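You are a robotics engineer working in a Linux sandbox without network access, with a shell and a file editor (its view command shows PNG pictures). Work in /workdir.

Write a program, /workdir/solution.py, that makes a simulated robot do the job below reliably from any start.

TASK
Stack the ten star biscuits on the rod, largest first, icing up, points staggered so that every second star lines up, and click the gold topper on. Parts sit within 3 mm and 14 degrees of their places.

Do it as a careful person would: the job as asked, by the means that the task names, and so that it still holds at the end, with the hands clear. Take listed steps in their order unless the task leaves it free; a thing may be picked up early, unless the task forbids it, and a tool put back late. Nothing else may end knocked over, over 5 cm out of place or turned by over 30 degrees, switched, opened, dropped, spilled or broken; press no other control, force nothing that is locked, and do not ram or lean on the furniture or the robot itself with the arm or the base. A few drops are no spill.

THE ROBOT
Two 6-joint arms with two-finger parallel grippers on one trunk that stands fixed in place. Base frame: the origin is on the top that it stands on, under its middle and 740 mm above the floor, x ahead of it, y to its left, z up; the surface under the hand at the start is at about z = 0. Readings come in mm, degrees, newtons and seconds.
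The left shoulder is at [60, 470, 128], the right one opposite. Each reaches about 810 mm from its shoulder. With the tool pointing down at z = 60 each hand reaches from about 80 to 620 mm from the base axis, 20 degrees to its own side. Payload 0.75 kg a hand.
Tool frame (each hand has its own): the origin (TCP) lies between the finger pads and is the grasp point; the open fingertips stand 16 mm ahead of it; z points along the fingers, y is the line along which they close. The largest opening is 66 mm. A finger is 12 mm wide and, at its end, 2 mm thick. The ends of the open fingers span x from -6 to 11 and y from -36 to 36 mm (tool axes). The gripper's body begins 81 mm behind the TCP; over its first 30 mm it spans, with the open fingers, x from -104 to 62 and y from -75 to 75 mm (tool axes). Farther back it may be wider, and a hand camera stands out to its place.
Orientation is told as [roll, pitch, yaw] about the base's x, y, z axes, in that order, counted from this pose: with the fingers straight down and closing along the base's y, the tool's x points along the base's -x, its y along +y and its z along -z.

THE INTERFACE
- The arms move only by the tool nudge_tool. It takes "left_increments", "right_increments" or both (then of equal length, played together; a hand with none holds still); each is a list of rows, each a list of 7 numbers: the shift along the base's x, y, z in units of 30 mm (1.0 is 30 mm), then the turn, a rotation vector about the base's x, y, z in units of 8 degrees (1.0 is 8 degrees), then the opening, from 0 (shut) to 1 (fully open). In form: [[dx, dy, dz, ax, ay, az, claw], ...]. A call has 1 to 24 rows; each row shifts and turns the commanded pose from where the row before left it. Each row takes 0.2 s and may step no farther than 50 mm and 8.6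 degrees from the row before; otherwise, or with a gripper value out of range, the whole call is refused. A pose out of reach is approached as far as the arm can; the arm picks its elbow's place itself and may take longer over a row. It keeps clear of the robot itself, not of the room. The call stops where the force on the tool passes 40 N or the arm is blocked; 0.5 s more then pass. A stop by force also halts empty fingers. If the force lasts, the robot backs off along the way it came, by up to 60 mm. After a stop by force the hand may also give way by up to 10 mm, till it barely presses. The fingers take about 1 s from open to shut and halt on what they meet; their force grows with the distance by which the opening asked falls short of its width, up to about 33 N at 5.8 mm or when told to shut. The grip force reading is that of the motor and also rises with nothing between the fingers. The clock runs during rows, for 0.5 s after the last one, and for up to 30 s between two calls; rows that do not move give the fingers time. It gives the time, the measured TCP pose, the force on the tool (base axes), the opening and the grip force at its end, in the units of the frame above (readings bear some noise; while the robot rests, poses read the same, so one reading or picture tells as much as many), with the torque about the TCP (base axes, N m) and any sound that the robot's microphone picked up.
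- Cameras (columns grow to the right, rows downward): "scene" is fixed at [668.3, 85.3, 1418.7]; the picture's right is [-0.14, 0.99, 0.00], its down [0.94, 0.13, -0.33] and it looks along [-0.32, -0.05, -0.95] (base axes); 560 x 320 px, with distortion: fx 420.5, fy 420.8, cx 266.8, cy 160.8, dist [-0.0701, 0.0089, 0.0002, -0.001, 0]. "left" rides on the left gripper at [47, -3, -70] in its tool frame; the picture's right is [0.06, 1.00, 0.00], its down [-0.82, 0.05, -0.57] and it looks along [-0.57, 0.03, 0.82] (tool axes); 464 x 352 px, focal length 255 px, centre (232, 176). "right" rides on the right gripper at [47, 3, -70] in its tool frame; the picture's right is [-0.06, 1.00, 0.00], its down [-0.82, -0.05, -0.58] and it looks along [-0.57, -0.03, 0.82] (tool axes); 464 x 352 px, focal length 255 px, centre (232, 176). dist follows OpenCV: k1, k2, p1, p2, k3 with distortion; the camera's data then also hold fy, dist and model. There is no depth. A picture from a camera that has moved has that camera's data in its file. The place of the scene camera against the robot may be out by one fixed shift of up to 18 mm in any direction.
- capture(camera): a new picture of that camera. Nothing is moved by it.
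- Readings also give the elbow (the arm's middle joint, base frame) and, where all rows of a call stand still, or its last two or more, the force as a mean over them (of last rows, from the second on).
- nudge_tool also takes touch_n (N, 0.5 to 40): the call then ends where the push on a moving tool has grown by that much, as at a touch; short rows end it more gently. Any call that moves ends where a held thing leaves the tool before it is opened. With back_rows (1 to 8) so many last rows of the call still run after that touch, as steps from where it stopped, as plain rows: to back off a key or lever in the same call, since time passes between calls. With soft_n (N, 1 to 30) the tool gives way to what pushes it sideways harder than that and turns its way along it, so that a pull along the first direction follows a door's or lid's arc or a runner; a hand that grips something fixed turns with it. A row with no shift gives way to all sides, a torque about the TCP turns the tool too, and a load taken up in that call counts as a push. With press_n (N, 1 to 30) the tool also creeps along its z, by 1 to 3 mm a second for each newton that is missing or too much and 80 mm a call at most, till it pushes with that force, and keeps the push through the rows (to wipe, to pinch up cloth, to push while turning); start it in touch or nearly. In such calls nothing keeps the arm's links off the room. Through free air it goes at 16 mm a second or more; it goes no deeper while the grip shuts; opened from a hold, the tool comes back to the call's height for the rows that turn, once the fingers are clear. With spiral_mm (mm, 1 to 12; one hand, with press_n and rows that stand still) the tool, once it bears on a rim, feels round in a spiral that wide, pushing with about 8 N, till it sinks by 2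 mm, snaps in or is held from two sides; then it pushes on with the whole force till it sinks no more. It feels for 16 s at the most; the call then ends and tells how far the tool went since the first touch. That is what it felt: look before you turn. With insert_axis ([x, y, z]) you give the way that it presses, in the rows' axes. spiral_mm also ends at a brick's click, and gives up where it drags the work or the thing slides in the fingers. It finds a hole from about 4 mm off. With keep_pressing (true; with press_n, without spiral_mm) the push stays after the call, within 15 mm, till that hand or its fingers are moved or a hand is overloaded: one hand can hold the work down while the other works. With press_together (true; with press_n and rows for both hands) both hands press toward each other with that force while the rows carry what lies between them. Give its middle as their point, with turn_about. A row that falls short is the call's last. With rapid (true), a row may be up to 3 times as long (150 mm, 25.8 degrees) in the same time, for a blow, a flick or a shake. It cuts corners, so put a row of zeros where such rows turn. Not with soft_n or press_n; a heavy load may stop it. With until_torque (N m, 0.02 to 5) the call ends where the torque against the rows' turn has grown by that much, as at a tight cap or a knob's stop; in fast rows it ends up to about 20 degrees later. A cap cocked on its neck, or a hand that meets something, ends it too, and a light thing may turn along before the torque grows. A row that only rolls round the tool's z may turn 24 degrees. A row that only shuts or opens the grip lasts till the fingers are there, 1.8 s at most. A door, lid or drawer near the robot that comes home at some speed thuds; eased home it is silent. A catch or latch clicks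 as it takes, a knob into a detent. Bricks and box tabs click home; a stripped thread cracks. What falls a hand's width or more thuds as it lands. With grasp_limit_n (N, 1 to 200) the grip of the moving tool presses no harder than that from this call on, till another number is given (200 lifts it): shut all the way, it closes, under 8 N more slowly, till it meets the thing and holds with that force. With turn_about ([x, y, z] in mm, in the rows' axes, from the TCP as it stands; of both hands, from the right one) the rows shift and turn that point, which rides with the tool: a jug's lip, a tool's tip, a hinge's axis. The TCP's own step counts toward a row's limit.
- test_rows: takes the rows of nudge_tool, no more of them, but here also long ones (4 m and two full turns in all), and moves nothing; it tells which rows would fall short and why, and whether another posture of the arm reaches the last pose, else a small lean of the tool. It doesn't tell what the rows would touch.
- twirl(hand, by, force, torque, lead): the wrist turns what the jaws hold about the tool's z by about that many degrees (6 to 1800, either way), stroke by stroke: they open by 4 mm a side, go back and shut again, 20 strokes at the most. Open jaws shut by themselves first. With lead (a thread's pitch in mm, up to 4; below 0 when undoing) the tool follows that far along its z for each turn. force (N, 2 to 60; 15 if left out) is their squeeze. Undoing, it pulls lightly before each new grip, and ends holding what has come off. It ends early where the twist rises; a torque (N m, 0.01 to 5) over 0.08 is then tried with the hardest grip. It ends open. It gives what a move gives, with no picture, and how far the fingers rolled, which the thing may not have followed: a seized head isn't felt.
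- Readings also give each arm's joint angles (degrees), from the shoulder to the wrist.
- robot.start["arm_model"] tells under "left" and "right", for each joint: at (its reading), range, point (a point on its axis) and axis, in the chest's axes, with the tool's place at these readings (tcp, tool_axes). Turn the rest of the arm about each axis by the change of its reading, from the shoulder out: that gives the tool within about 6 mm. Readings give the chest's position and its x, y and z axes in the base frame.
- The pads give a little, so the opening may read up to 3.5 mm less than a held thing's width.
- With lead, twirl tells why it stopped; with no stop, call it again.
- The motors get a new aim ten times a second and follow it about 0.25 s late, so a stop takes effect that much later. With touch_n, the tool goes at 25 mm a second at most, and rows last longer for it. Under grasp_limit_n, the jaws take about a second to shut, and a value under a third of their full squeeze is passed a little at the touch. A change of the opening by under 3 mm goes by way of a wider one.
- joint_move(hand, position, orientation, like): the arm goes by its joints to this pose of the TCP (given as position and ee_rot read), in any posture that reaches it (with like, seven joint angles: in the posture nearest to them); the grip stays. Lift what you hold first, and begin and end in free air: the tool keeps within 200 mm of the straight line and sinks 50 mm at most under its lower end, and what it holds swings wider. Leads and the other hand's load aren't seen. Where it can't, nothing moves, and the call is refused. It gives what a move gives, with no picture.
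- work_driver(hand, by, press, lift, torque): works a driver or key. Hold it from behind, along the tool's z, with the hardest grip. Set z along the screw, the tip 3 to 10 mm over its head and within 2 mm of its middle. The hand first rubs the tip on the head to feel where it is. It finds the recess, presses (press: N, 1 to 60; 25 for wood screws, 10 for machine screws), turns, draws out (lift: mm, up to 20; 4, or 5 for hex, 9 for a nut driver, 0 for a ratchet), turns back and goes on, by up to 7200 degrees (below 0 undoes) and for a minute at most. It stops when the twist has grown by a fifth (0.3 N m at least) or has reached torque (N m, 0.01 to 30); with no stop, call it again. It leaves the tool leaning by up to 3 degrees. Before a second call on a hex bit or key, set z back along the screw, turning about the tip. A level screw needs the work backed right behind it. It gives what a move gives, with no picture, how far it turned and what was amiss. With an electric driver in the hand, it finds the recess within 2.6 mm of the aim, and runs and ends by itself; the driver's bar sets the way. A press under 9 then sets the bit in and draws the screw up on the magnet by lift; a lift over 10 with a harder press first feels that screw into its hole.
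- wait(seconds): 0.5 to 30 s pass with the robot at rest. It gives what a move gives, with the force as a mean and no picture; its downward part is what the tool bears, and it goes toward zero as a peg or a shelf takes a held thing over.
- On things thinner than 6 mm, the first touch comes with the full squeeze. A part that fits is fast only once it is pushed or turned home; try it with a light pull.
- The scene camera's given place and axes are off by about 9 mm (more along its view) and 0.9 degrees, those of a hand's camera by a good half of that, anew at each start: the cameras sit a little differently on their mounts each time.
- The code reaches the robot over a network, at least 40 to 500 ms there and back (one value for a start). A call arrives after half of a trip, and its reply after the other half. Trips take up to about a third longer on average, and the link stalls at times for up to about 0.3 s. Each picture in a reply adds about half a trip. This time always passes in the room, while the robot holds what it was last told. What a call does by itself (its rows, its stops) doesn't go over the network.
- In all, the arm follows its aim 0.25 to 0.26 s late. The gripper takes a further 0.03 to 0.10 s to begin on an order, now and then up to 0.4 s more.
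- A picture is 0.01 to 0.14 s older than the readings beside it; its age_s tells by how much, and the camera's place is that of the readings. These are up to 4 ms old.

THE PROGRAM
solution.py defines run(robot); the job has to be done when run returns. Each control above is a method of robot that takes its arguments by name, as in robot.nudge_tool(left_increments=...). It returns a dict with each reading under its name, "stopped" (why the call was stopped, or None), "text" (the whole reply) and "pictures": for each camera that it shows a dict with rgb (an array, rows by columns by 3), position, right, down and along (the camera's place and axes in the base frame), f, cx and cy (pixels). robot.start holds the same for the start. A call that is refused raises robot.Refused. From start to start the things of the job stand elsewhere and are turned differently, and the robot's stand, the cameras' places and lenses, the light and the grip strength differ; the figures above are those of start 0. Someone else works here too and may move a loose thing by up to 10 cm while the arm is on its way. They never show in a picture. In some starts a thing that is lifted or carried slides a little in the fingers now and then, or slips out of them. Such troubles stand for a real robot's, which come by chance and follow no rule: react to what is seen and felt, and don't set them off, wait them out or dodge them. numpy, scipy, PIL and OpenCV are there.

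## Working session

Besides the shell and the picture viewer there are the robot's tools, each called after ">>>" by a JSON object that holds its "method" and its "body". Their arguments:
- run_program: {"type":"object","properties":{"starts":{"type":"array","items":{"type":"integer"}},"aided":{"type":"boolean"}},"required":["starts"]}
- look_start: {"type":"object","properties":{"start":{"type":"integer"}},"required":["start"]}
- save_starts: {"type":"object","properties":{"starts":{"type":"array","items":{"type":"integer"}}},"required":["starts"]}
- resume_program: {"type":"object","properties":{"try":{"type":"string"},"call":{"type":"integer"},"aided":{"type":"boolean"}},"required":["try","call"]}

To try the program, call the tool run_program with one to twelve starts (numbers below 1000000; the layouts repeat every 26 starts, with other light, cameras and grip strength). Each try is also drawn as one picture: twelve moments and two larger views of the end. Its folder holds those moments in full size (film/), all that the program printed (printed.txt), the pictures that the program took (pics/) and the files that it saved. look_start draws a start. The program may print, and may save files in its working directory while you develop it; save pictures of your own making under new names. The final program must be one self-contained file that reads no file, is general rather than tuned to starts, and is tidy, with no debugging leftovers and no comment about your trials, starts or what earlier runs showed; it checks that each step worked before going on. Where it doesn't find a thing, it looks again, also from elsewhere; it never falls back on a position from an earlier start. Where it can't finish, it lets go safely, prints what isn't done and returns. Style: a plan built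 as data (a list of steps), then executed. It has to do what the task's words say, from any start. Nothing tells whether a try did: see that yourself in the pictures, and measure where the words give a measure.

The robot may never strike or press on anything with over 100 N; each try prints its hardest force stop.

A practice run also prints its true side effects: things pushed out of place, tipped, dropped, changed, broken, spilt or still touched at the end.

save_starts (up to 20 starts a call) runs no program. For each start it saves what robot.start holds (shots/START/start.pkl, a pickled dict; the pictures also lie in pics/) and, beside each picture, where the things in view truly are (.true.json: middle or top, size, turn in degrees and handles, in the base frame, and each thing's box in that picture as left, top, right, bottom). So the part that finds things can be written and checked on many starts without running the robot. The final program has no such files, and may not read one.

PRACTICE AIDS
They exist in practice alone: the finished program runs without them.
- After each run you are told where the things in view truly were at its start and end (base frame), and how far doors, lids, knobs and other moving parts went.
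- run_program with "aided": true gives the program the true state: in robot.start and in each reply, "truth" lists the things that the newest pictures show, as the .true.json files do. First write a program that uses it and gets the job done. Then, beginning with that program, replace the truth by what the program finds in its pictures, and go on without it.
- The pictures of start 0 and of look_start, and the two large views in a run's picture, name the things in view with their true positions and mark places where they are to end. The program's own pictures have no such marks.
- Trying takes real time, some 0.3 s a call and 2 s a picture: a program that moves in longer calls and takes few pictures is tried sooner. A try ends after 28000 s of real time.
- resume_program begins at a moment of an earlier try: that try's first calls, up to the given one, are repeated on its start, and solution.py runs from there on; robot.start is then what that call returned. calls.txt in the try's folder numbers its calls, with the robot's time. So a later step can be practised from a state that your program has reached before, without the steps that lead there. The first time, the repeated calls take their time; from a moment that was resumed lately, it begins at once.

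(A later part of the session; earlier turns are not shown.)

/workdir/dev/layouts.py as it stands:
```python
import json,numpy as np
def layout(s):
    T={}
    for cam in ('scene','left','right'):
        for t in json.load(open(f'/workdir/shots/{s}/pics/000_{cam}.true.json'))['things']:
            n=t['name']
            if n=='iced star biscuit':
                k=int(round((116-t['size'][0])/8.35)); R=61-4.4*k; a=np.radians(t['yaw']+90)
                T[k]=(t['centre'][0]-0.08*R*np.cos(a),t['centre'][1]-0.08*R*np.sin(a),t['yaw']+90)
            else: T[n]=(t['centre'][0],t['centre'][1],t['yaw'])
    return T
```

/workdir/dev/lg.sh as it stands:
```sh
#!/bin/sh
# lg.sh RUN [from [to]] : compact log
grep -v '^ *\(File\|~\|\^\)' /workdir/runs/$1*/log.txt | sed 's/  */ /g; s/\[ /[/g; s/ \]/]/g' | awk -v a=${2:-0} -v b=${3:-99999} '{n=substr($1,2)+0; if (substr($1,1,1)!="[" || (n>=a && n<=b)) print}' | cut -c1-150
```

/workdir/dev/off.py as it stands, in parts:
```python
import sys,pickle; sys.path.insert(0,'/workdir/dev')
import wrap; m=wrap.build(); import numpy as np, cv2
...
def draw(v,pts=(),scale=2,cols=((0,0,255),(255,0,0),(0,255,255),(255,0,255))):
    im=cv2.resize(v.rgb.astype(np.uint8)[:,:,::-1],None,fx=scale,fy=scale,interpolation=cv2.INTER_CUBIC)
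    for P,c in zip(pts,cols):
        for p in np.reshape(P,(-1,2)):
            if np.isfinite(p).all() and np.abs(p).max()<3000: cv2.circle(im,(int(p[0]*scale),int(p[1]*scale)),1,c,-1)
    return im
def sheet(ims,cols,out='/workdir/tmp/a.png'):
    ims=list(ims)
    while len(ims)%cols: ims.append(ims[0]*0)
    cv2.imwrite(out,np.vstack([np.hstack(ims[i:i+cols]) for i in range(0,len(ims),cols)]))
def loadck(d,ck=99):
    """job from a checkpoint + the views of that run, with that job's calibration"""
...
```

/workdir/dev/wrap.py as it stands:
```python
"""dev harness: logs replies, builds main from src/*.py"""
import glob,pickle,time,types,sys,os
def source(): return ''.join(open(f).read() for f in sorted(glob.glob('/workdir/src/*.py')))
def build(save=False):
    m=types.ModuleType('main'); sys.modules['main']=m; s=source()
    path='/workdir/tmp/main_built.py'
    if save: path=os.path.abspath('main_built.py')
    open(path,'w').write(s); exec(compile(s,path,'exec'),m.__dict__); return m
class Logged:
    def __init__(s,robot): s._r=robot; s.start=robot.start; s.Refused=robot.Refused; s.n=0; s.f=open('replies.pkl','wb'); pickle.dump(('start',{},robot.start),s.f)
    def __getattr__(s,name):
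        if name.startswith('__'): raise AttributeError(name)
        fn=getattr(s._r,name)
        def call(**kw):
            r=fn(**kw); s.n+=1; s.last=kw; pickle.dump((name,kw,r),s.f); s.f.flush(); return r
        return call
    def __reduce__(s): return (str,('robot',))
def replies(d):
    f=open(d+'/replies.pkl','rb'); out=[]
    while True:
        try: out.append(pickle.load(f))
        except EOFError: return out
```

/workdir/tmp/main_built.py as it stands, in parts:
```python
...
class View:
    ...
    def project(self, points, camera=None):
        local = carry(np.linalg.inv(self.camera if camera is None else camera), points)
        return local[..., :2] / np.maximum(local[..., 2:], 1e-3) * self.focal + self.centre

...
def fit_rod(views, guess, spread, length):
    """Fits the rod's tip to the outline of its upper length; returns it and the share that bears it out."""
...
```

```bash
cd /workdir; for d in runs/038*; do echo $d; grep -E 'TROUB|HEARD|Error' $d/log.txt | cut -c1-140; grep -c 'PROBE.*False' $d/log.txt; done
```

```text
runs/038_start10
[52] TROUBLE the left camera does not show the fingers
[102] TROUBLE the left camera does not show the fingers
[152] TROUBLE the left camera does not show the fingers
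[249] TROUBLE star 1 sticks in the open fingers
[275] TROUBLE the rod is not where it was
[317] TROUBLE the rod is not where it was
[323] TROUBLE the rod is not where it was
[329] TROUBLE the rod is not where it was
[335] TROUBLE the rod is not where it was
0
runs/038_start2
[89] TROUBLE star 1 has to be gripped anew
[120] TROUBLE star 1 has to be gripped anew
[194] TROUBLE the rod is not where it was
[545] HEARD snap
2
runs/038_start3
[88] TROUBLE star 1 has to be gripped anew
[131] TROUBLE star 1 sticks on the rod
[133] TROUBLE star 1 is not in the hand as it was
[141] HEARD thud
[262] TROUBLE star 1 is nowhere to be seen
[388] TROUBLE star 1 is nowhere to be seen
0
runs/038_start7
[69] TROUBLE the right camera gets no view of the rod
[71] TROUBLE the right camera gets no view of the rod
[73] TROUBLE the right camera gets no view of the rod
[75] TROUBLE the right camera gets no view of the rod
0
```

```bash
cd /workdir; dev/lg.sh 038_start3 50 146
```

```text
[52] locate the topper [252.7 -209.8 -2.4 1.2 -1.5 136.2] 0.92 in hand [289.7 -123.4 -89.7 -14.2 -46. 85.5] w 66.2
[52] === step 1 stack [0]
[52] choose star 1 right [104.71 -272.68 0. 0. 0. -10.57] lean 27
[54] locate star 1 [105.6 -272.7 -1.1 0. 0.2 -10.8] 1.00 in hand [-5.7 3.6 -79.8 0.7 15.9 0.4] w 66.2
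[55] glide z=41.8 err [0. -1. 1.1 -0.1 0. 0.] F [-2.2 0.5 5.8]
[56] locate star 1 [105.7 -272.9 -1.4 0.1 -0.2 -10.6] 1.00 in hand [8.2 -4. -47.7 0.2 13.8 0.2] w 66.2
[57] plunge -4.5 err [-0.5 -0.9 3.8 -2.7 -1.7 0.1] F [2. -3.4 1.2]
[58] locate star 1 [105.7 -272.8 -1.4 0.1 -0.2 -10.5] 1.00 in hand [7.7 1.6 -36.9 2.8 15.6 0.] w 66.2
[59] centre err [-0.8 2.1 2.8 -2. -1.5 0.2] q [111. 2. 142. -33. 65. 145.]
[60] plunge 3.0 err [1. 0.5 -2.4 -3.1 -2.6 0.4] F [1.2 -3.8 6.5]
[61] glide z=25.9 err [-0.3 0.3 0.8 0.1 0. 0.1] F [-3.7 9.5 -4.8]
[62] locate star 1 [103.7 -272.6 -1.4 0.2 -0.4 -11.7] 1.00 in hand [15.6 -0.5 -29. 0.2 2.7 -1.3] w 66.2
[63] glide z=22.9 err [1.1 0.5 1.7 -0.2 -0.3 0.7] F [5.3 -12.7 19.6]
[64] glide z=22.9 err [2.5 0.3 -0.6 0.1 -0.4 -0.6] F [7.7 -9. 13.1]
[65] locate star 1 [101.4 -271.9 -1.4 0.1 -0.2 -12.3] 0.98 in hand [16.7 0. -24.6 0. 3.2 -0.] w 66.3
[66] grip 0.0 -> 65.7 21.6
[67] glide z=68.5 err [-2.5 -1.4 -4. -0.4 0.4 -0.6] F [-1.5 1.5 -8.6]
[68] locate star 1 [97.3 -272.3 41.1 -0.2 0. -12.6] 0.98 in hand [16.8 -0. -24.4 0.1 2.9 0.] w 65.9
[71] locate star 1 [125.2 -249.7 45.6 -1.5 0.5 150.2] 1.00 in hand [16.5 0. -24.4 0. 3. -0.] w 66.0
[72] glide z=31.5 err [0.2 2. -2.6 0.6 -0.2 -0.3] F [1.2 1.7 5.3]
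[73] plunge 1.0 err [-0.3 1.5 0.3 1.8 -0.4 -0.2] F [-2.7 -5.2 7.8]
[74] grip 66.0 -> 66.2 0.3
[75] glide z=24.2 err [-0.5 -1.3 0. -0.1 0.2 -0.4] F [-8.4 -2.5 2.5]
[76] glide z=27.4 err [0.6 0.3 1.1 -0.2 -0.1 -0.1] F [6.9 4.9 -8.]
[77] glide z=37.4 err [-0.6 -1.3 -0. -0.1 0.1 -0.2] F [-0.5 -0.3 -10.6]
[78] locate star 1 [124.7 -245.9 13.4 1.6 0.2 149.4] 0.88 in hand [11.2 -0.3 -30.8 -1.1 22. -0.2] w 66.2
[79] glide z=23.6 err [0.3 -1.1 0.8 -0. -0.1 -0.1] F [-4. -1. 4.1]
[80] glide z=26.8 err [0. 0.7 -0.2 -0. -0.1 -0.] F [8.4 2.8 -7.3]
[81] glide z=36.8 err [0.2 -0.9 0.4 -0.1 -0. -0.1] F [-0.1 -0.1 -9.7]
[82] locate star 1 [130.3 -251.1 6.6 -3.4 -3.4 145.7] 0.29 in hand [-0.5 1.1 -34.3 1.6 32.6 -4.7] w 66.1
[83] glide z=22.8 err [1.4 -0.7 2.4 0.2 -0.6 0.2] F [-7.7 -1.2 8.2]
[84] glide z=26.0 err [-1. 0. -0.8 0.1 0.1 -0.1] F [8.7 3.3 -6.4]
[85] glide z=36.0 err [-0.3 -1.4 -0. -0.6 0.2 0.2] F [0.5 1.1 -9.2]
[86] locate star 1 [125.7 -247.4 -0.8 0.1 0.2 149.5] 0.86 in hand [-0.2 0.9 -43.7 0.6 32.6 -0.7] w 66.1
[87] glide z=52.1 err [-1. -1.5 -0.5 -0.1 0.3 -0.2] F [-0.8 -0.3 -9.4]
[88] glide z=76.5 err [0.2 0.7 0.6 -0.1 0.1 0.2] F [-1.5 1.1 -8.4]
[88] TROUBLE star 1 has to be gripped anew
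[89] glide z=93.1 err [-0.8 -0.6 -0. -0.2 0.2 -0.2] F [-0.2 -0.7 -8.]
[90] glide z=118.1 err [0.6 -0.2 -0.5 0.4 -0.7 0.2] F [-9.1 -1.5 0.4]
[90] choose star 1 right [125.88 -248.4 0.33 0. 0. 5.77] lean 27
[93] locate star 1 [126.9 -247.5 -0.8 0.2 -0.1 5.5] 1.00 in hand [-1.8 5.6 -76.3 2. 13.5 -0.6] w 66.1
[94] glide z=42.1 err [-0.1 -0.7 -0.2 -0.1 0.1 -0.2] F [-1.9 1. 5.7]
[95] locate star 1 [126.6 -247.7 -1.2 0.1 -0.2 5.4] 1.00 in hand [6.5 -4.6 -46. 0.2 13.8 0.1] w 66.1
[96] plunge -4.5 err [0. 0.7 4.3 -2.2 -0.7 -0.2] F [0.1 -3.8 3.2]
[97] locate star 1 [126.6 -247.6 -1.3 0.2 -0.2 5.4] 0.96 in hand [7.3 0.1 -37.3 2.4 14.5 0.3] w 66.1
[101] centre err [-0.4 2.5 3.9 -1.3 -0.5 -0.7] q [108. -2. 146. -43. 56. 136.]
[102] plunge 3.0 err [0.1 -0.2 -2.2 -3.1 -1. -0.5] F [-0.4 -5.8 7.7]
[103] glide z=25.9 err [0.2 0.1 1. 0.2 0. -0.2] F [-2. 8.4 -3.7]
[104] locate star 1 [125.6 -248. -1.2 0.2 -0.2 4.3] 1.00 in hand [16.1 -0.4 -29.1 -0.1 2.7 -0.9] w 66.1
[105] glide z=23.1 err [1. 0.8 1.6 -0.3 -0.1 0.9] F [0.1 -13.1 20.8]
[106] glide z=23.1 err [2. 0.4 -0.2 -0.2 -0.5 -0.2] F [4.3 1.5 9.7]
[107] locate star 1 [122.7 -247.9 -1.5 0.1 -0.2 4.1] 1.00 in hand [16.6 -0. -25.4 0.2 3.3 -0.] w 66.2
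[108] grip 0.0 -> 65.5 21.8
[109] glide z=69.3 err [-2.8 0.3 -2.2 -0.2 0.5 -0.4] F [-0.6 1.4 -9.8]
[110] locate star 1 [119.5 -247.9 43. -0.1 0.1 3.7] 0.96 in hand [16.7 0. -25.3 0.2 3.2 -0.] w 65.5
[113] locate star 1 [210. 24.7 221.7 -3.9 -0.1 120.1] 0.91 in hand [15.7 0.1 -26. 0.4 5.2 0.] w 65.5
[115] locate star 1 [157.3 0.5 232.9 0.1 -0.3 120.5] 1.00 in hand [15.7 0. -26. 0.5 5.3 0.1] w 65.5
[115] rod [180.55 19.39 154.17] share 0.82 2
[116] glide z=193.6 err [-1.1 2.9 -3.7 0.6 0.2 0.1] F [-0.5 -0.4 3.]
[117] locate star 1 [177.6 13.3 165.4 -0.5 0.3 120.] 1.00 in hand [15.7 0. -26.1 0.3 5.3 -0.] w 65.5
[118] plunge -5.5 err [-2.4 4.3 4.5 0.9 0.4 -0.2] F [-3.3 -5.1 -1.]
[120] centre err [0.3 0.5 5.7 0. -0.3 -0.7] q [65. 14. 85. 28. 63. -61.]
[121] plunge 2.5 err [1.2 0.2 -0.6 0.6 -0.1 -0.6] F [0.7 0.8 4.8]
[122] locate star 1 [180. 19.8 153.5 -0.3 0.5 119.3] 0.96 in hand [15.7 0.1 -26.1 0.3 5.4 -0.] w 65.5
[123] plunge 4.5 err [1.7 0.3 -5.7 1.1 0.1 -0.6] F [-0.9 -2.7 1.1]
[124] locate star 1 [179.7 20.2 148.4 -0.7 0.8 119.4] 1.00 in hand [15.7 0.1 -26.1 0.3 5.4 0.] w 65.5
[124] PROBE star 1 right True
[125] glide z=132.8 err [0.9 0.4 1.9 -0.1 -0.3 -0.4] F [0.1 4.8 6.4]
[126] locate star 1 [180.1 19.5 110.3 0.5 0.2 119.6] 0.98 in hand [15.8 0.1 -26.1 0.2 5.2 -0.] w 65.5
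[127] glide z=92.8 err [1. 0.5 2.7 -0.1 -0.7 -0.] F [2.7 6.6 7.4]
[128] locate star 1 [179.8 19.8 71.6 2.1 1.2 120.] 0.95 in hand [16.3 -0. -25.4 0.3 3.4 -0.] w 65.5
[129] glide z=52.6 err [4. -0.8 22.6 -1.6 -1.6 0.3] F [0.4 -2.5 24.3]
[130] locate star 1 [177.9 23.4 49.3 -1.1 -2.3 120.5] 0.02 in hand [17.5 1. -27. 0.5 7.2 0.3] w 65.9
[130] locate star 1 [179.9 21. 65.7 10.4 3.8 120.5] 0.95 in hand [16. -0. -10.4 -0.1 -5.8 -0.1] w 65.9
[131] plunge 0.0 err [5.1 1.4 16.7 0.1 -9.7 -0.5] F [0.4 2.5 20.]
[131] TROUBLE star 1 sticks on the rod
[132] grip 0.0 -> 64.4 19.1
[133] locate star 1 [180.8 18.2 39.6 7.8 5.6 117.9] 0.06 in hand [10.1 -1. -9.7 0.8 -5.6 -1.6] w 64.4
[133] locate star 1 [166.3 38.5 41. 3.2 7.2 122.] 0.18 in hand [34.9 1.5 -10. 4.4 -2.4 2.4] w 64.4
[133] TROUBLE star 1 is not in the hand as it was
[134] grip 66.0 -> 65.7 0.2
[135] glide z=56.9 err [-3.9 3.5 -13.8 1.6 1.5 -0.2] F [0.7 5.2 -9.5]
[136] glide z=83.9 err [1.8 6.5 -9. 1.2 0.7 0.3] F [-3.2 5.8 -9.6]
[139] locate star 1 [180.5 19.4 22. 0. 0. 0.] 0.00 in hand [302.8 -0.9 -265.3 0.1 -5. 67.2] w 65.8
[141] HEARD thud
[142] locate star 1 [180.5 19.4 22. 0. 0. -0.] 0.00 in hand [324.2 48. -278.7 2.8 -2.8 -64.9] w 65.8
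[145] locate star 1 [180.5 19.4 22. 0. 0. 0.] 0.00 in hand [-140. -231.5 -192.3 1.1 -1.4 46.7] w 65.8
```

View /workdir/runs/038_start3/film.png

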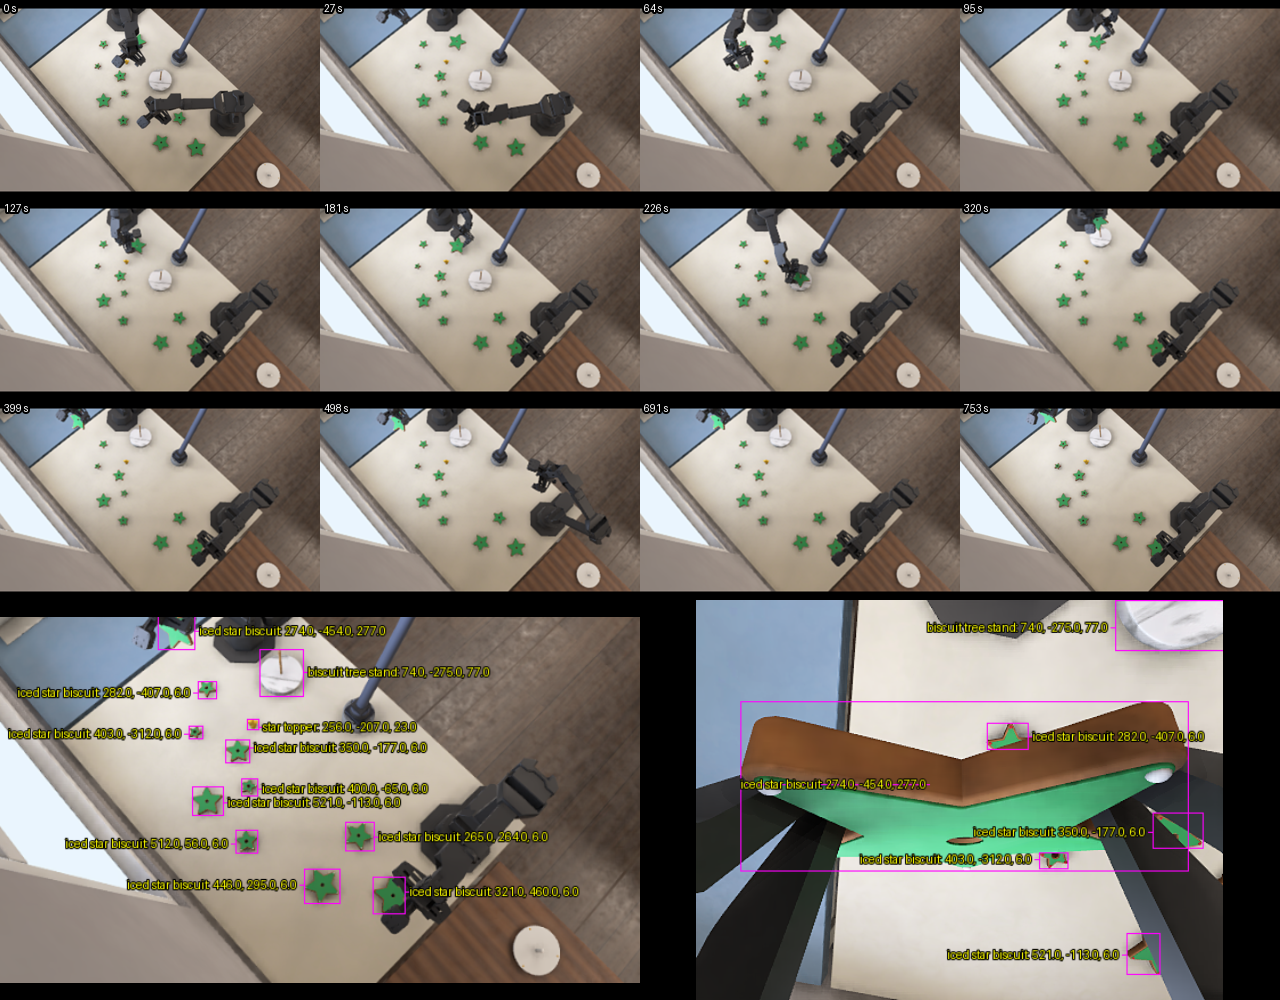

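```bash
cd /workdir && cat > dev/show.py <<'E'
import sys; sys.path.insert(0,'/workdir/dev')
from off import *
job,views=loadck(sys.argv[1]); cols=int(sys.argv[2]); sc=float(sys.argv[3])
ims=[]
for n in map(int,sys.argv[4:]):
    im=cv2.resize(views[n].rgb.astype(np.uint8)[:,:,::-1],None,fx=sc,fy=sc,interpolation=cv2.INTER_CUBIC); cv2.putText(im,str(n),(5,18),0,.6,(0,0,255),2); ims.append(im)
sheet(ims,cols)
E
python dev/show.py 038_start3 2 1.5 124 126 128 130
```

```text
(no output)
```

View /workdir/tmp/a.png

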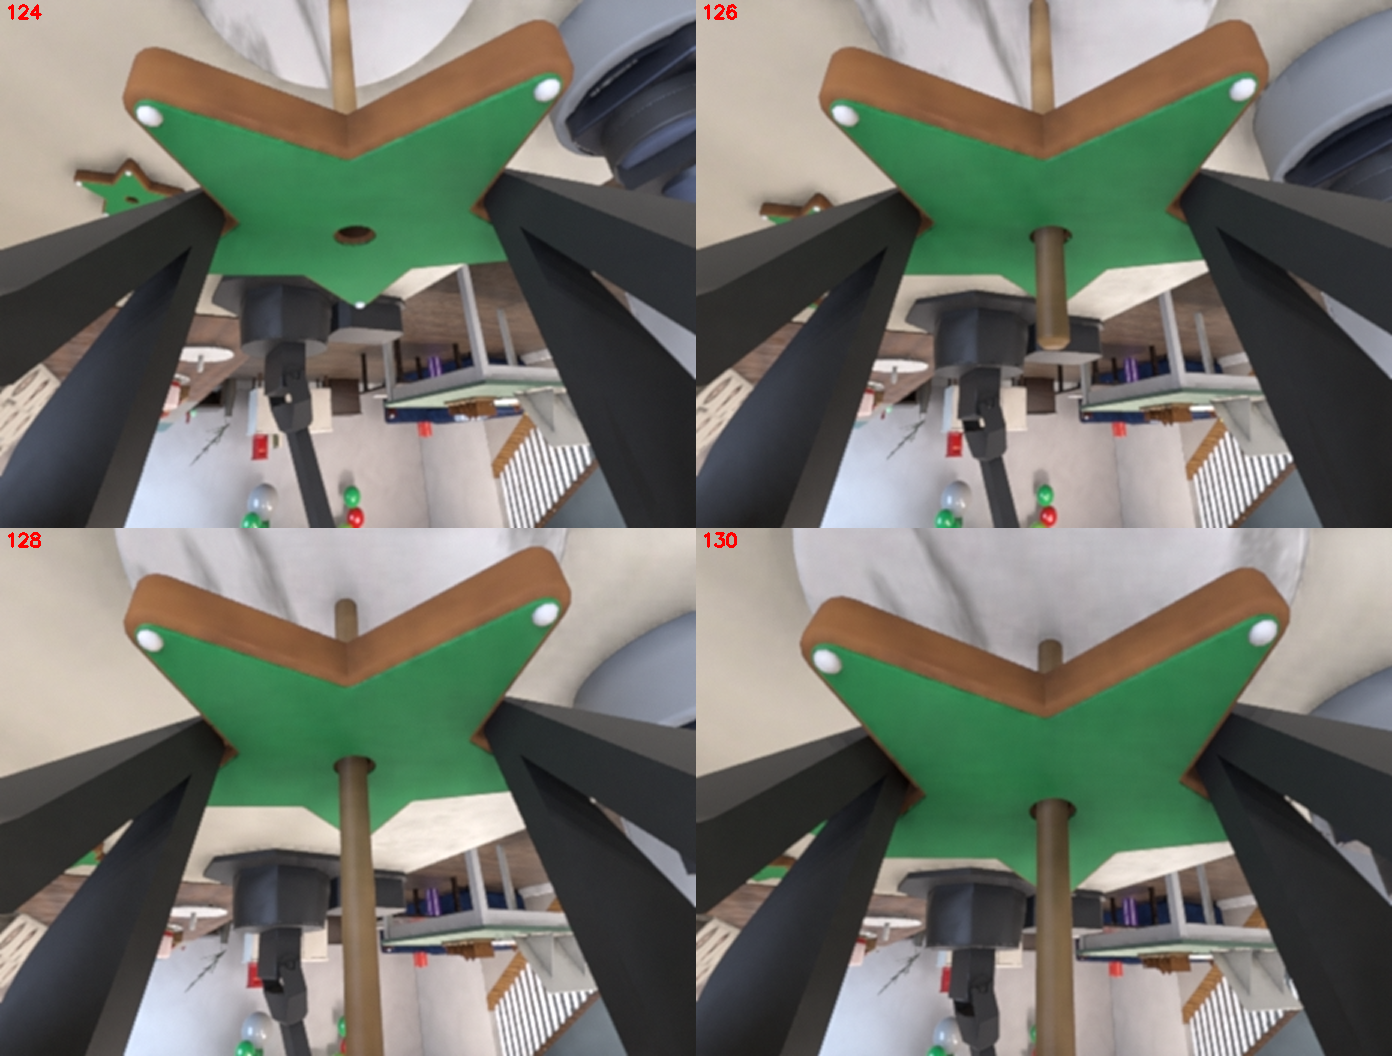

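```bash
cd /workdir && dev/lg.sh 038_start10 218 325 | grep -v 'plunge\|centre' | cut -c1-135; dev/lg.sh 038_start2 186 200 | grep -v 'plunge\|centre' | cut -c1-135; python dev/show.py 038_start10 3 1 6 10 273 275 315 317
```

```text
[218] grip 0.0 -> 65.8 31.9
[219] glide z=68.6 err [-2.1 -0.9 -1.6 0.1 0.6 -0.2] F [-0.7 0.1 -9.]
[220] locate star 1 [55.4 -279.8 43.1 0.3 -0.3 5.7] 1.00 in hand [17.5 0. -25.1 0.5 2.9 0.] w 65.8
[222] locate star 1 [300.7 -43.9 178.8 -1.5 1.1 30.] 0.90 in hand [17.4 -0. -25.1 0.3 2.7 -0.1] w 65.6
[224] locate star 1 [276.1 11.3 191.4 -0.4 -0.2 30.1] 0.94 in hand [17.4 0. -25.2 0.3 2.7 -0.1] w 65.6
[224] rod [266.58 -32.03 158.26] share 0.54 2
[225] glide z=197.6 err [0.1 0.4 6.8 0.2 -0.7 0.2] F [4.2 14.1 2.9]
[226] locate star 1 [265.5 -33.6 180.1 0.5 -0.4 30.1] 0.94 in hand [17.4 0. -25.1 0.3 2.7 -0.1] w 65.6
[229] locate star 1 [267. -33.4 153.5 -2.4 0.3 29.9] 0.94 in hand [17.3 -0. -25.1 0.3 2.7 -0.1] w 65.6
[229] PROBE star 1 right True
[230] glide z=137.3 err [-0.1 -0.4 -1.4 -0.2 -0.1 0.1] F [1.4 5.1 5.]
[231] locate star 1 [266.3 -32.6 111.8 0.1 -0.6 30.1] 0.88 in hand [17.4 0. -24.9 0.4 2.3 -0.1] w 65.6
[232] glide z=96.9 err [0.1 -0.7 0.7 -0.2 -0.4 0.3] F [2.2 3.2 6.2]
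[233] locate star 1 [266.5 -32.8 73.5 0.3 -0.5 30.4] 0.90 in hand [17.4 0. -24.8 0.5 2.1 -0.] w 65.6
[234] glide z=56.4 err [0. -1. 1.4 0. -0.3 0.2] F [2.5 5.6 6.1]
[235] locate star 1 [266.7 -33.1 33.8 0.3 -0.7 30.2] 0.86 in hand [17.5 0. -24.7 0.4 1.6 -0.1] w 65.6
[237] grip 66.0 -> 66.3 0.7
[238] glide z=52.2 err [-2.6 -1.5 -1.5 -0.2 0.4 -0.] F [3.2 5.8 4.4]
[239] glide z=55.4 err [-1. -0.8 -1.6 -0.1 0.3 0.] F [-3.1 -10.1 2.2]
[240] glide z=65.4 err [0.2 0.8 1.4 0.4 0.1 -0.] F [1.1 -0.5 -6.7]
[241] locate star 1 [265.9 -29.9 31.1 3.2 2.2 38.1] 0.23 in hand [5.3 2.9 -41.1 3.4 23.2 8.4] w 66.2
[242] glide z=51.6 err [0.6 -1.4 -0.9 -0.2 0.1 -0.1] F [1.4 1.5 4.2]
[243] glide z=54.8 err [1.3 1.9 3. 0.3 -0.5 -0.2] F [-1. -0.4 -5.9]
[244] glide z=64.8 err [0.9 1.2 2.3 0.1 -0.1 0.4] F [0.8 11.6 -5.9]
[245] locate star 1 [265.1 -30.2 28. 2. 2.9 37.3] 0.12 in hand [0. 2.7 -44.2 2.8 29.6 7.4] w 66.2
[246] glide z=50.8 err [0.4 -1.5 -1.6 0.2 0.2 -0.2] F [1.5 1.7 5.5]
[247] glide z=54.0 err [0.9 3. 2.3 0.4 -0.3 0.3] F [-2.1 -0.9 -7.5]
[248] glide z=64.0 err [0.3 -1.1 0.2 0.2 0.1 -0.4] F [2.2 6.4 -6.3]
[249] locate star 1 [264.5 -38.4 28.9 4.6 3.9 38.4] 0.05 in hand [-3.9 -1.9 -39.7 5.1 34. 10.] w 66.2
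[249] TROUBLE star 1 sticks in the open fingers
[250] grip 0.0 -> 0.1 23.0
[251] grip 66.0 -> 65.9 0.0
[252] glide z=81.6 err [1.7 2.5 1.6 0.4 -0.3 -0.1] F [1.2 -0.3 -9.2]
[253] glide z=107.5 err [2.7 1.4 4.8 0.4 -0.3 0.1] F [2.5 11.1 -4.5]
[255] locate star 1 [266.3 -34.4 23.1 0.2 -0.4 30.5] 0.98 in hand [293.9 -47. -292.4 0.1 -1.1 -30.8] w 65.9
[255] === step 2 stack [1]
[255] choose star 2 right [182.55 190.64 0. 0. 0. 91.09] lean 30
[258] locate star 2 [182. 191.5 -3.3 0. -0.3 91.2] 1.00 in hand [18.4 -1.4 -57.7 -1.1 3.7 -0.3] w 65.9
[259] glide z=39.9 err [0.2 0.9 -1.4 -0.1 -0. 0.2] F [1.3 3.4 4.1]
[260] locate star 2 [181.9 191.6 -3.2 -0. -0.3 91.3] 1.00 in hand [10.9 -0.3 -43.1 -0.2 6. -0.2] w 65.9
[262] locate star 2 [182.3 191.3 -4.1 -0. -0.3 91.2] 1.00 in hand [13.3 -1. -36.9 -0.4 5.5 -0.2] w 65.9
[267] glide z=18.5 err [-1.2 1.1 0.1 0.1 0.5 0.2] F [4.6 19.9 -3.2]
[269] grip 0.0 -> 61.7 33.0
[270] glide z=65.4 err [0.8 0.2 -2.7 0. 0.3 -0.3] F [0.7 -0.1 -8.2]
[271] locate star 2 [182.5 192.1 42.4 0. -0.3 91.1] 0.83 in hand [16.9 -0. -22.1 -0.3 5.4 0.1] w 61.7
[273] locate star 2 [298.5 -31.2 212.2 0.2 -0.6 66.7] 0.96 in hand [17.4 -0.1 -22.5 -0.4 5.5 0.] w 61.7
[275] locate star 2 [247.8 0.3 187.4 -0.7 0.1 66.4] 0.96 in hand [17.5 -0.2 -22.6 -0.3 5.5 0.] w 61.7
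[275] rod [265.28 -35.35 164.5] share 0.39 2
[275] TROUBLE the rod is not where it was
[276] grip 0.0 -> 61.7 32.6
[277] locate star 2 [247.3 0.2 186. -0.9 0.3 66.3] 0.96 in hand [17.2 -0.2 -22.5 -0.3 5.6 0.] w 61.7
[279] locate star 2 [302.7 -28.9 194.3 -0. 0.3 66.8] 0.96 in hand [17.3 -0.1 -22.5 -0.4 5.6 0.] w 61.7
[281] locate star 2 [234.7 -25.7 220.9 0.1 -0.3 66.1] 0.96 in hand [17.3 -0.1 -22.5 -0.3 5.6 0.] w 61.7
[281] rod [265.13 -34.69 169.05] share 0.58 2
[282] glide z=204.7 err [-0.2 1.8 -5.9 -0. 0.9 0.1] F [-1. 0. 4.]
[283] locate star 2 [262.1 -37.5 178.2 -1. 0.3 66.6] 0.96 in hand [17.2 -0.2 -22.5 -0.4 5.7 0.] w 61.7
[290] locate star 2 [266.1 -33.3 164. -1.6 1.1 66.6] 0.98 in hand [17.3 -0.2 -22.7 -0.3 5.8 0.] w 61.7
[290] PROBE star 2 right True
[291] glide z=148.4 err [0.3 -0.6 -3.4 0. 0.4 0.1] F [1.6 2.2 5.6]
[292] locate star 2 [265.4 -35.4 124.5 -0.2 0.1 66.6] 0.92 in hand [17.1 -0.1 -22.4 -0.4 5.6 0.] w 61.7
[293] glide z=112.0 err [-0.1 -0.6 -1.3 0.1 -0.3 0.1] F [0.5 5.5 7.1]
[294] locate star 2 [265.4 -35.7 90.3 0.6 -0.3 66.5] 0.91 in hand [17. -0.1 -22.2 -0.4 5.2 -0.1] w 61.7
[295] glide z=75.6 err [-0.3 -1. -0.2 -0.1 -0.2 -0.1] F [2.2 5.7 6.5]
[296] locate star 2 [265.6 -35.8 55. 0.4 -0.3 66.4] 0.88 in hand [17.1 -0.1 -22.1 -0.5 5. -0.1] w 61.7
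[298] grip 66.0 -> 65.9 0.1
[299] glide z=88.1 err [-2.6 -0. -2.4 0.5 0.9 -0.5] F [0.5 1.2 -8.1]
[300] glide z=125.6 err [0.4 -1.4 2.2 -0.1 -0.4 -0.1] F [5.2 10.4 -2.1]
[301] locate star 2 [266.1 -34.6 32.4 0.2 -0.3 66.8] 0.87 in hand [36.2 2.4 -98.4 -0.1 4.2 0.7] w 65.9
[301] === step 3 stack [2]
[301] choose star 3 left [421.7 305.21 0. 0. 0. 9.41] lean 30
[304] locate star 3 [422.1 304.9 0.6 -0. -0.1 9.3] 1.00 in hand [10.1 -3.7 -72.8 -0.9 6. -0.7] w 65.9
[305] glide z=43.8 err [-0.1 0.9 0.7 0.2 -0.3 -0.1] F [0.4 -3.2 6.8]
[306] locate star 3 [422.1 304.5 0.4 -0. -0.3 9.2] 1.00 in hand [9.2 0.5 -45.4 -0.3 6. 0.] w 65.9
[310] glide z=22.9 err [-2.4 2.5 -2.5 0.3 0.5 -0.1] F [1.4 -0.6 6.2]
[311] grip 0.0 -> 56.8 33.2
[312] glide z=65.0 err [-0.8 1.2 1.1 0.1 0.1 -0.4] F [0.9 2. -9.4]
[313] locate star 3 [420.8 307.4 45.9 0.2 -0.3 7.7] 1.00 in hand [15.6 -0.6 -21.8 -0.1 5.4 -1.3] w 56.8
[315] locate star 3 [238.8 -56.4 229.4 0.9 0.5 -40.9] 0.92 in hand [16. -0.6 -22.1 -0.1 5.4 -1.2] w 56.8
[317] locate star 3 [305.8 21.6 200.3 -0.2 0.3 -41.6] 0.92 in hand [15.9 -0.5 -22. -0.1 5.3 -1.1] w 57.0
[317] rod [266.61 -36.65 169.05] share 0.26 2
[317] TROUBLE the rod is not where it was
[318] grip 0.0 -> 57.0 32.4
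[319] locate star 3 [305.8 22.1 200.1 -0.2 0.3 -41.7] 0.88 in hand [15.9 -0.6 -22.1 -0.1 5.3 -1.2] w 57.0
[321] locate star 3 [236.4 -53.3 236.7 0.4 -0.4 -41.3] 0.92 in hand [16.1 -0.6 -22.2 -0.1 5.4 -1.2] w 56.9
[323] locate star 3 [305.1 21.8 200.1 -0.5 0.1 -41.3] 0.90 in hand [15.9 -0.6 -22.1 -0.1 5.4 -1.3] w 56.9
[323] rod [266.8 -36.52 169.05] share 0.29 2
[323] TROUBLE the rod is not where it was
[324] grip 0.0 -> 56.9 32.9
[325] locate star 3 [305.2 22.1 199.6 -0.7 0.3 -41.2] 0.90 in hand [15.9 -0.6 -22.1 -0.1 5.4 -1.2] w 56.9
[186] glide z=20.5 err [-1.9 -2.2 -1.2 -0.4 0.4 0.2] F [0.5 -0.7 5.]
[188] grip 0.0 -> 61.8 32.9
[189] glide z=65.1 err [-0.8 -0.5 1. 0.2 -0.2 0.1] F [-0.1 -3.2 -9.2]
[190] locate star 2 [43. 183.9 46. -0.2 0. -120.2] 0.89 in hand [17.3 0.5 -21.9 0.3 5.7 0.7] w 61.8
[192] locate star 2 [181.8 -39.1 179. 1.9 0.3 -79.6] 0.90 in hand [17.3 0.4 -22.1 0.3 5.7 0.7] w 61.8
[194] locate star 2 [244.6 -28.5 193.1 0. 0.1 -79.3] 0.93 in hand [17.1 0.5 -22. 0.4 5.8 0.8] w 61.8
[194] rod [207.83 -12.34 157.79] share 0.36 2
[194] TROUBLE the rod is not where it was
[195] grip 0.0 -> 61.8 32.5
[196] locate star 2 [244.8 -28.6 193.5 0. 0.1 -79.3] 0.91 in hand [17. 0.5 -22. 0.4 5.9 0.8] w 61.8
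[198] locate star 2 [180.1 -39.9 195.9 -0.3 -0.2 -79.5] 0.84 in hand [17. 0.4 -22. 0.4 5.9 0.7] w 61.8
[200] locate star 2 [242.3 -28.9 190.2 0.1 0. -79.7] 0.89 in hand [17. 0.5 -22. 0.4 5.9 0.8] w 61.8
[200] rod [206.44 -17.69 151.77] share 0.59 2
```

View /workdir/tmp/a.png

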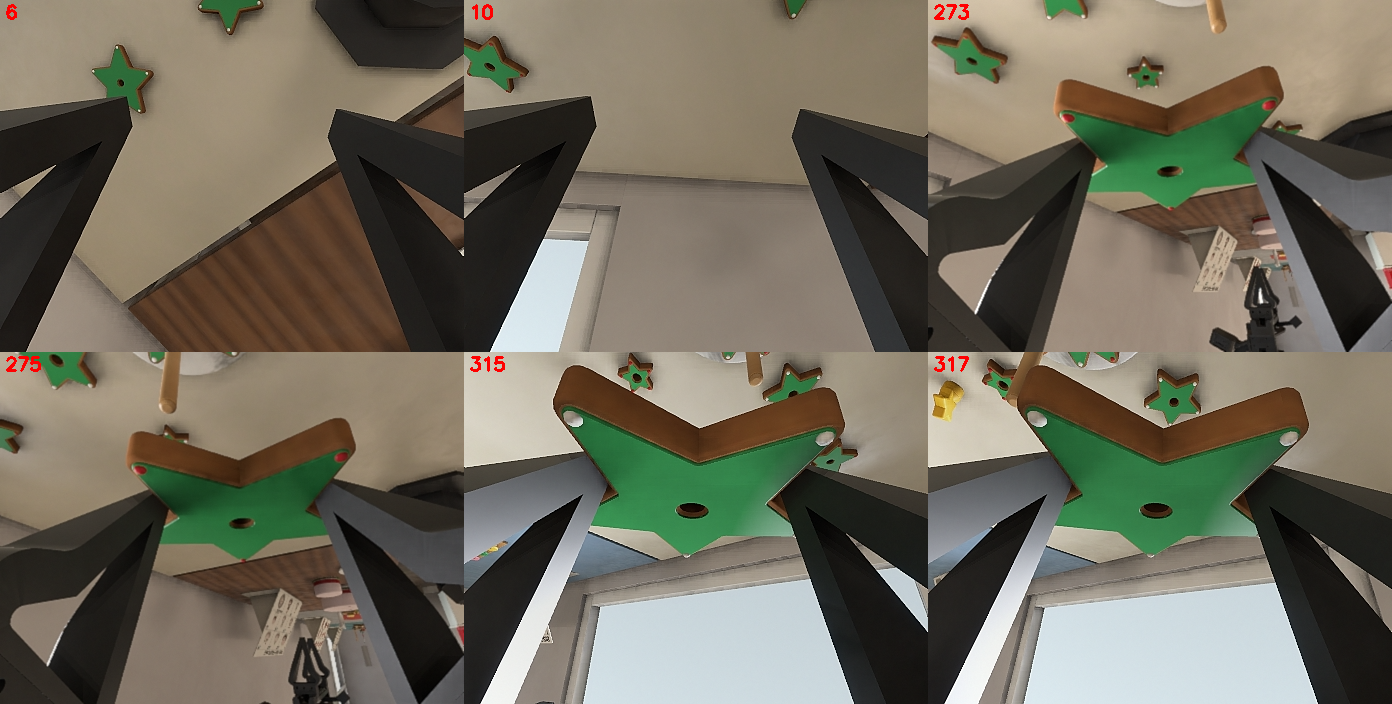

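```bash
cd /workdir && cat > tmp/t9.py <<'E'
import sys; sys.path.insert(0,'/workdir/dev')
from off import *
ims=[]
for d,ck,pairs in (('038_start10',1,[(222,224),(273,275)]),('038_start2',1,[(192,194),(198,200)])):
    job,views=loadck(d,ck); print(d,job.room.tip,[(a.side,a.calibration.round(1)) for a in job.arms])
    for ns in pairs:
        vs=[views[n] for n in ns]; print(vs[0].focal)
        tip,sh=m.fit_rod(vs,job.room.tip,[4,4,2],70); print(tip,sh)
        for v in vs:
            c=v.project(job.room.tip); ax=lambda t:v.project(t-np.linspace(0,60,13)[:,None]*[0,0,1])
            im=draw(v,[ax(job.room.tip),ax(tip)],4); x0=int(np.clip(c[0]-40,0,464-80)); y0=int(np.clip(c[1]-60,0,352-90)); ims.append(im[y0*4:y0*4+360,x0*4:x0*4+320])
sheet(ims,4)
E
python tmp/t9.py; grep -h ' rod ' runs/038*/log.txt
```

```text
038_start10 [268. -29. 153.] [('left', array([ -0.1,   0.1,   0. ,   1.3,  -1.2,  -0. ,  -0.1,   0.1,  -0.4,   2.8,  -1.9,   1.8, -12.1,   2.1,   7.7,   0.1,  -0.3,  -0.1])), ('right', array([ 0.6, -0.4,  0. , -3.2, -0.9,  2.8,  0.6,  0.1, -0.5, -2.8,  1.9, -0.4,  5. , -3.9, -8. ,  0. ,  0.1,  0. ]))]
254.6
[266.58 -32.03 158.26] 0.5416666666666666
254.6
[265.33 -35.29 163.67] 0.391304347826087
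038_start2 [208. -11. 153.] [('left', array([-0.9, -0.2,  0.2,  2.6,  1.8, -4.3,  0.3, -0.4, -0.4,  1.5,  1. ,  0.6, -4.8, -1.4, 11.4, -0.4,  0.2, -0.5])), ('right', array([-0.6,  0. , -0.1,  2.4,  0. , -2.9,  0.3,  0.5,  0.3, -1.5, -1. ,  2.6,  8. , -1.1,  5. , -0.2, -0. ,  0.2]))]
254.6
[207.39 -12.75 151.97] 0.1388888888888889
254.6
[207.02 -14.64 151.15] 0.16129032258064516
[224]   rod [266.58 -32.03 158.26] share 0.54 2
[275]   rod [265.28 -35.35 164.5 ] share 0.39 2
[275] TROUBLE the rod is not where it was
[281]   rod [265.13 -34.69 169.05] share 0.58 2
[317]   rod [266.61 -36.65 169.05] share 0.26 2
[317] TROUBLE the rod is not where it was
[323]   rod [266.8  -36.52 169.05] share 0.29 2
[323] TROUBLE the rod is not where it was
[329]   rod [266.39 -36.59 169.05] share 0.25 2
[329] TROUBLE the rod is not where it was
[335]   rod [266.13 -36.01 169.05] share 0.22 2
[335] TROUBLE the rod is not where it was
[146]   rod [208.1  -14.21 154.63] share 0.83 2
[194]   rod [207.83 -12.34 157.79] share 0.36 2
[194] TROUBLE the rod is not where it was
[200]   rod [206.44 -17.69 151.77] share 0.59 2
[242]   rod [206.   -18.02 151.91] share 0.74 2
[274]   rod [206.   -17.97 150.66] share 0.84 2
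[311]   rod [205.75 -17.64 151.95] share 0.73 2
[347]   rod [205.92 -17.96 151.49] share 0.71 2
[390]   rod [204.96 -17.17 152.19] share 0.73 2
[426]   rod [207.52 -14.15 151.76] share 0.65 2
[455]   rod [207.61 -14.98 153.72] share 0.74 2
[495]   rod [205.8  -16.88 151.5 ] share 0.70 2
[528]   rod [207.04 -14.22 152.57] share 0.80 2
[115]   rod [180.55  19.39 154.17] share 0.82 2
```

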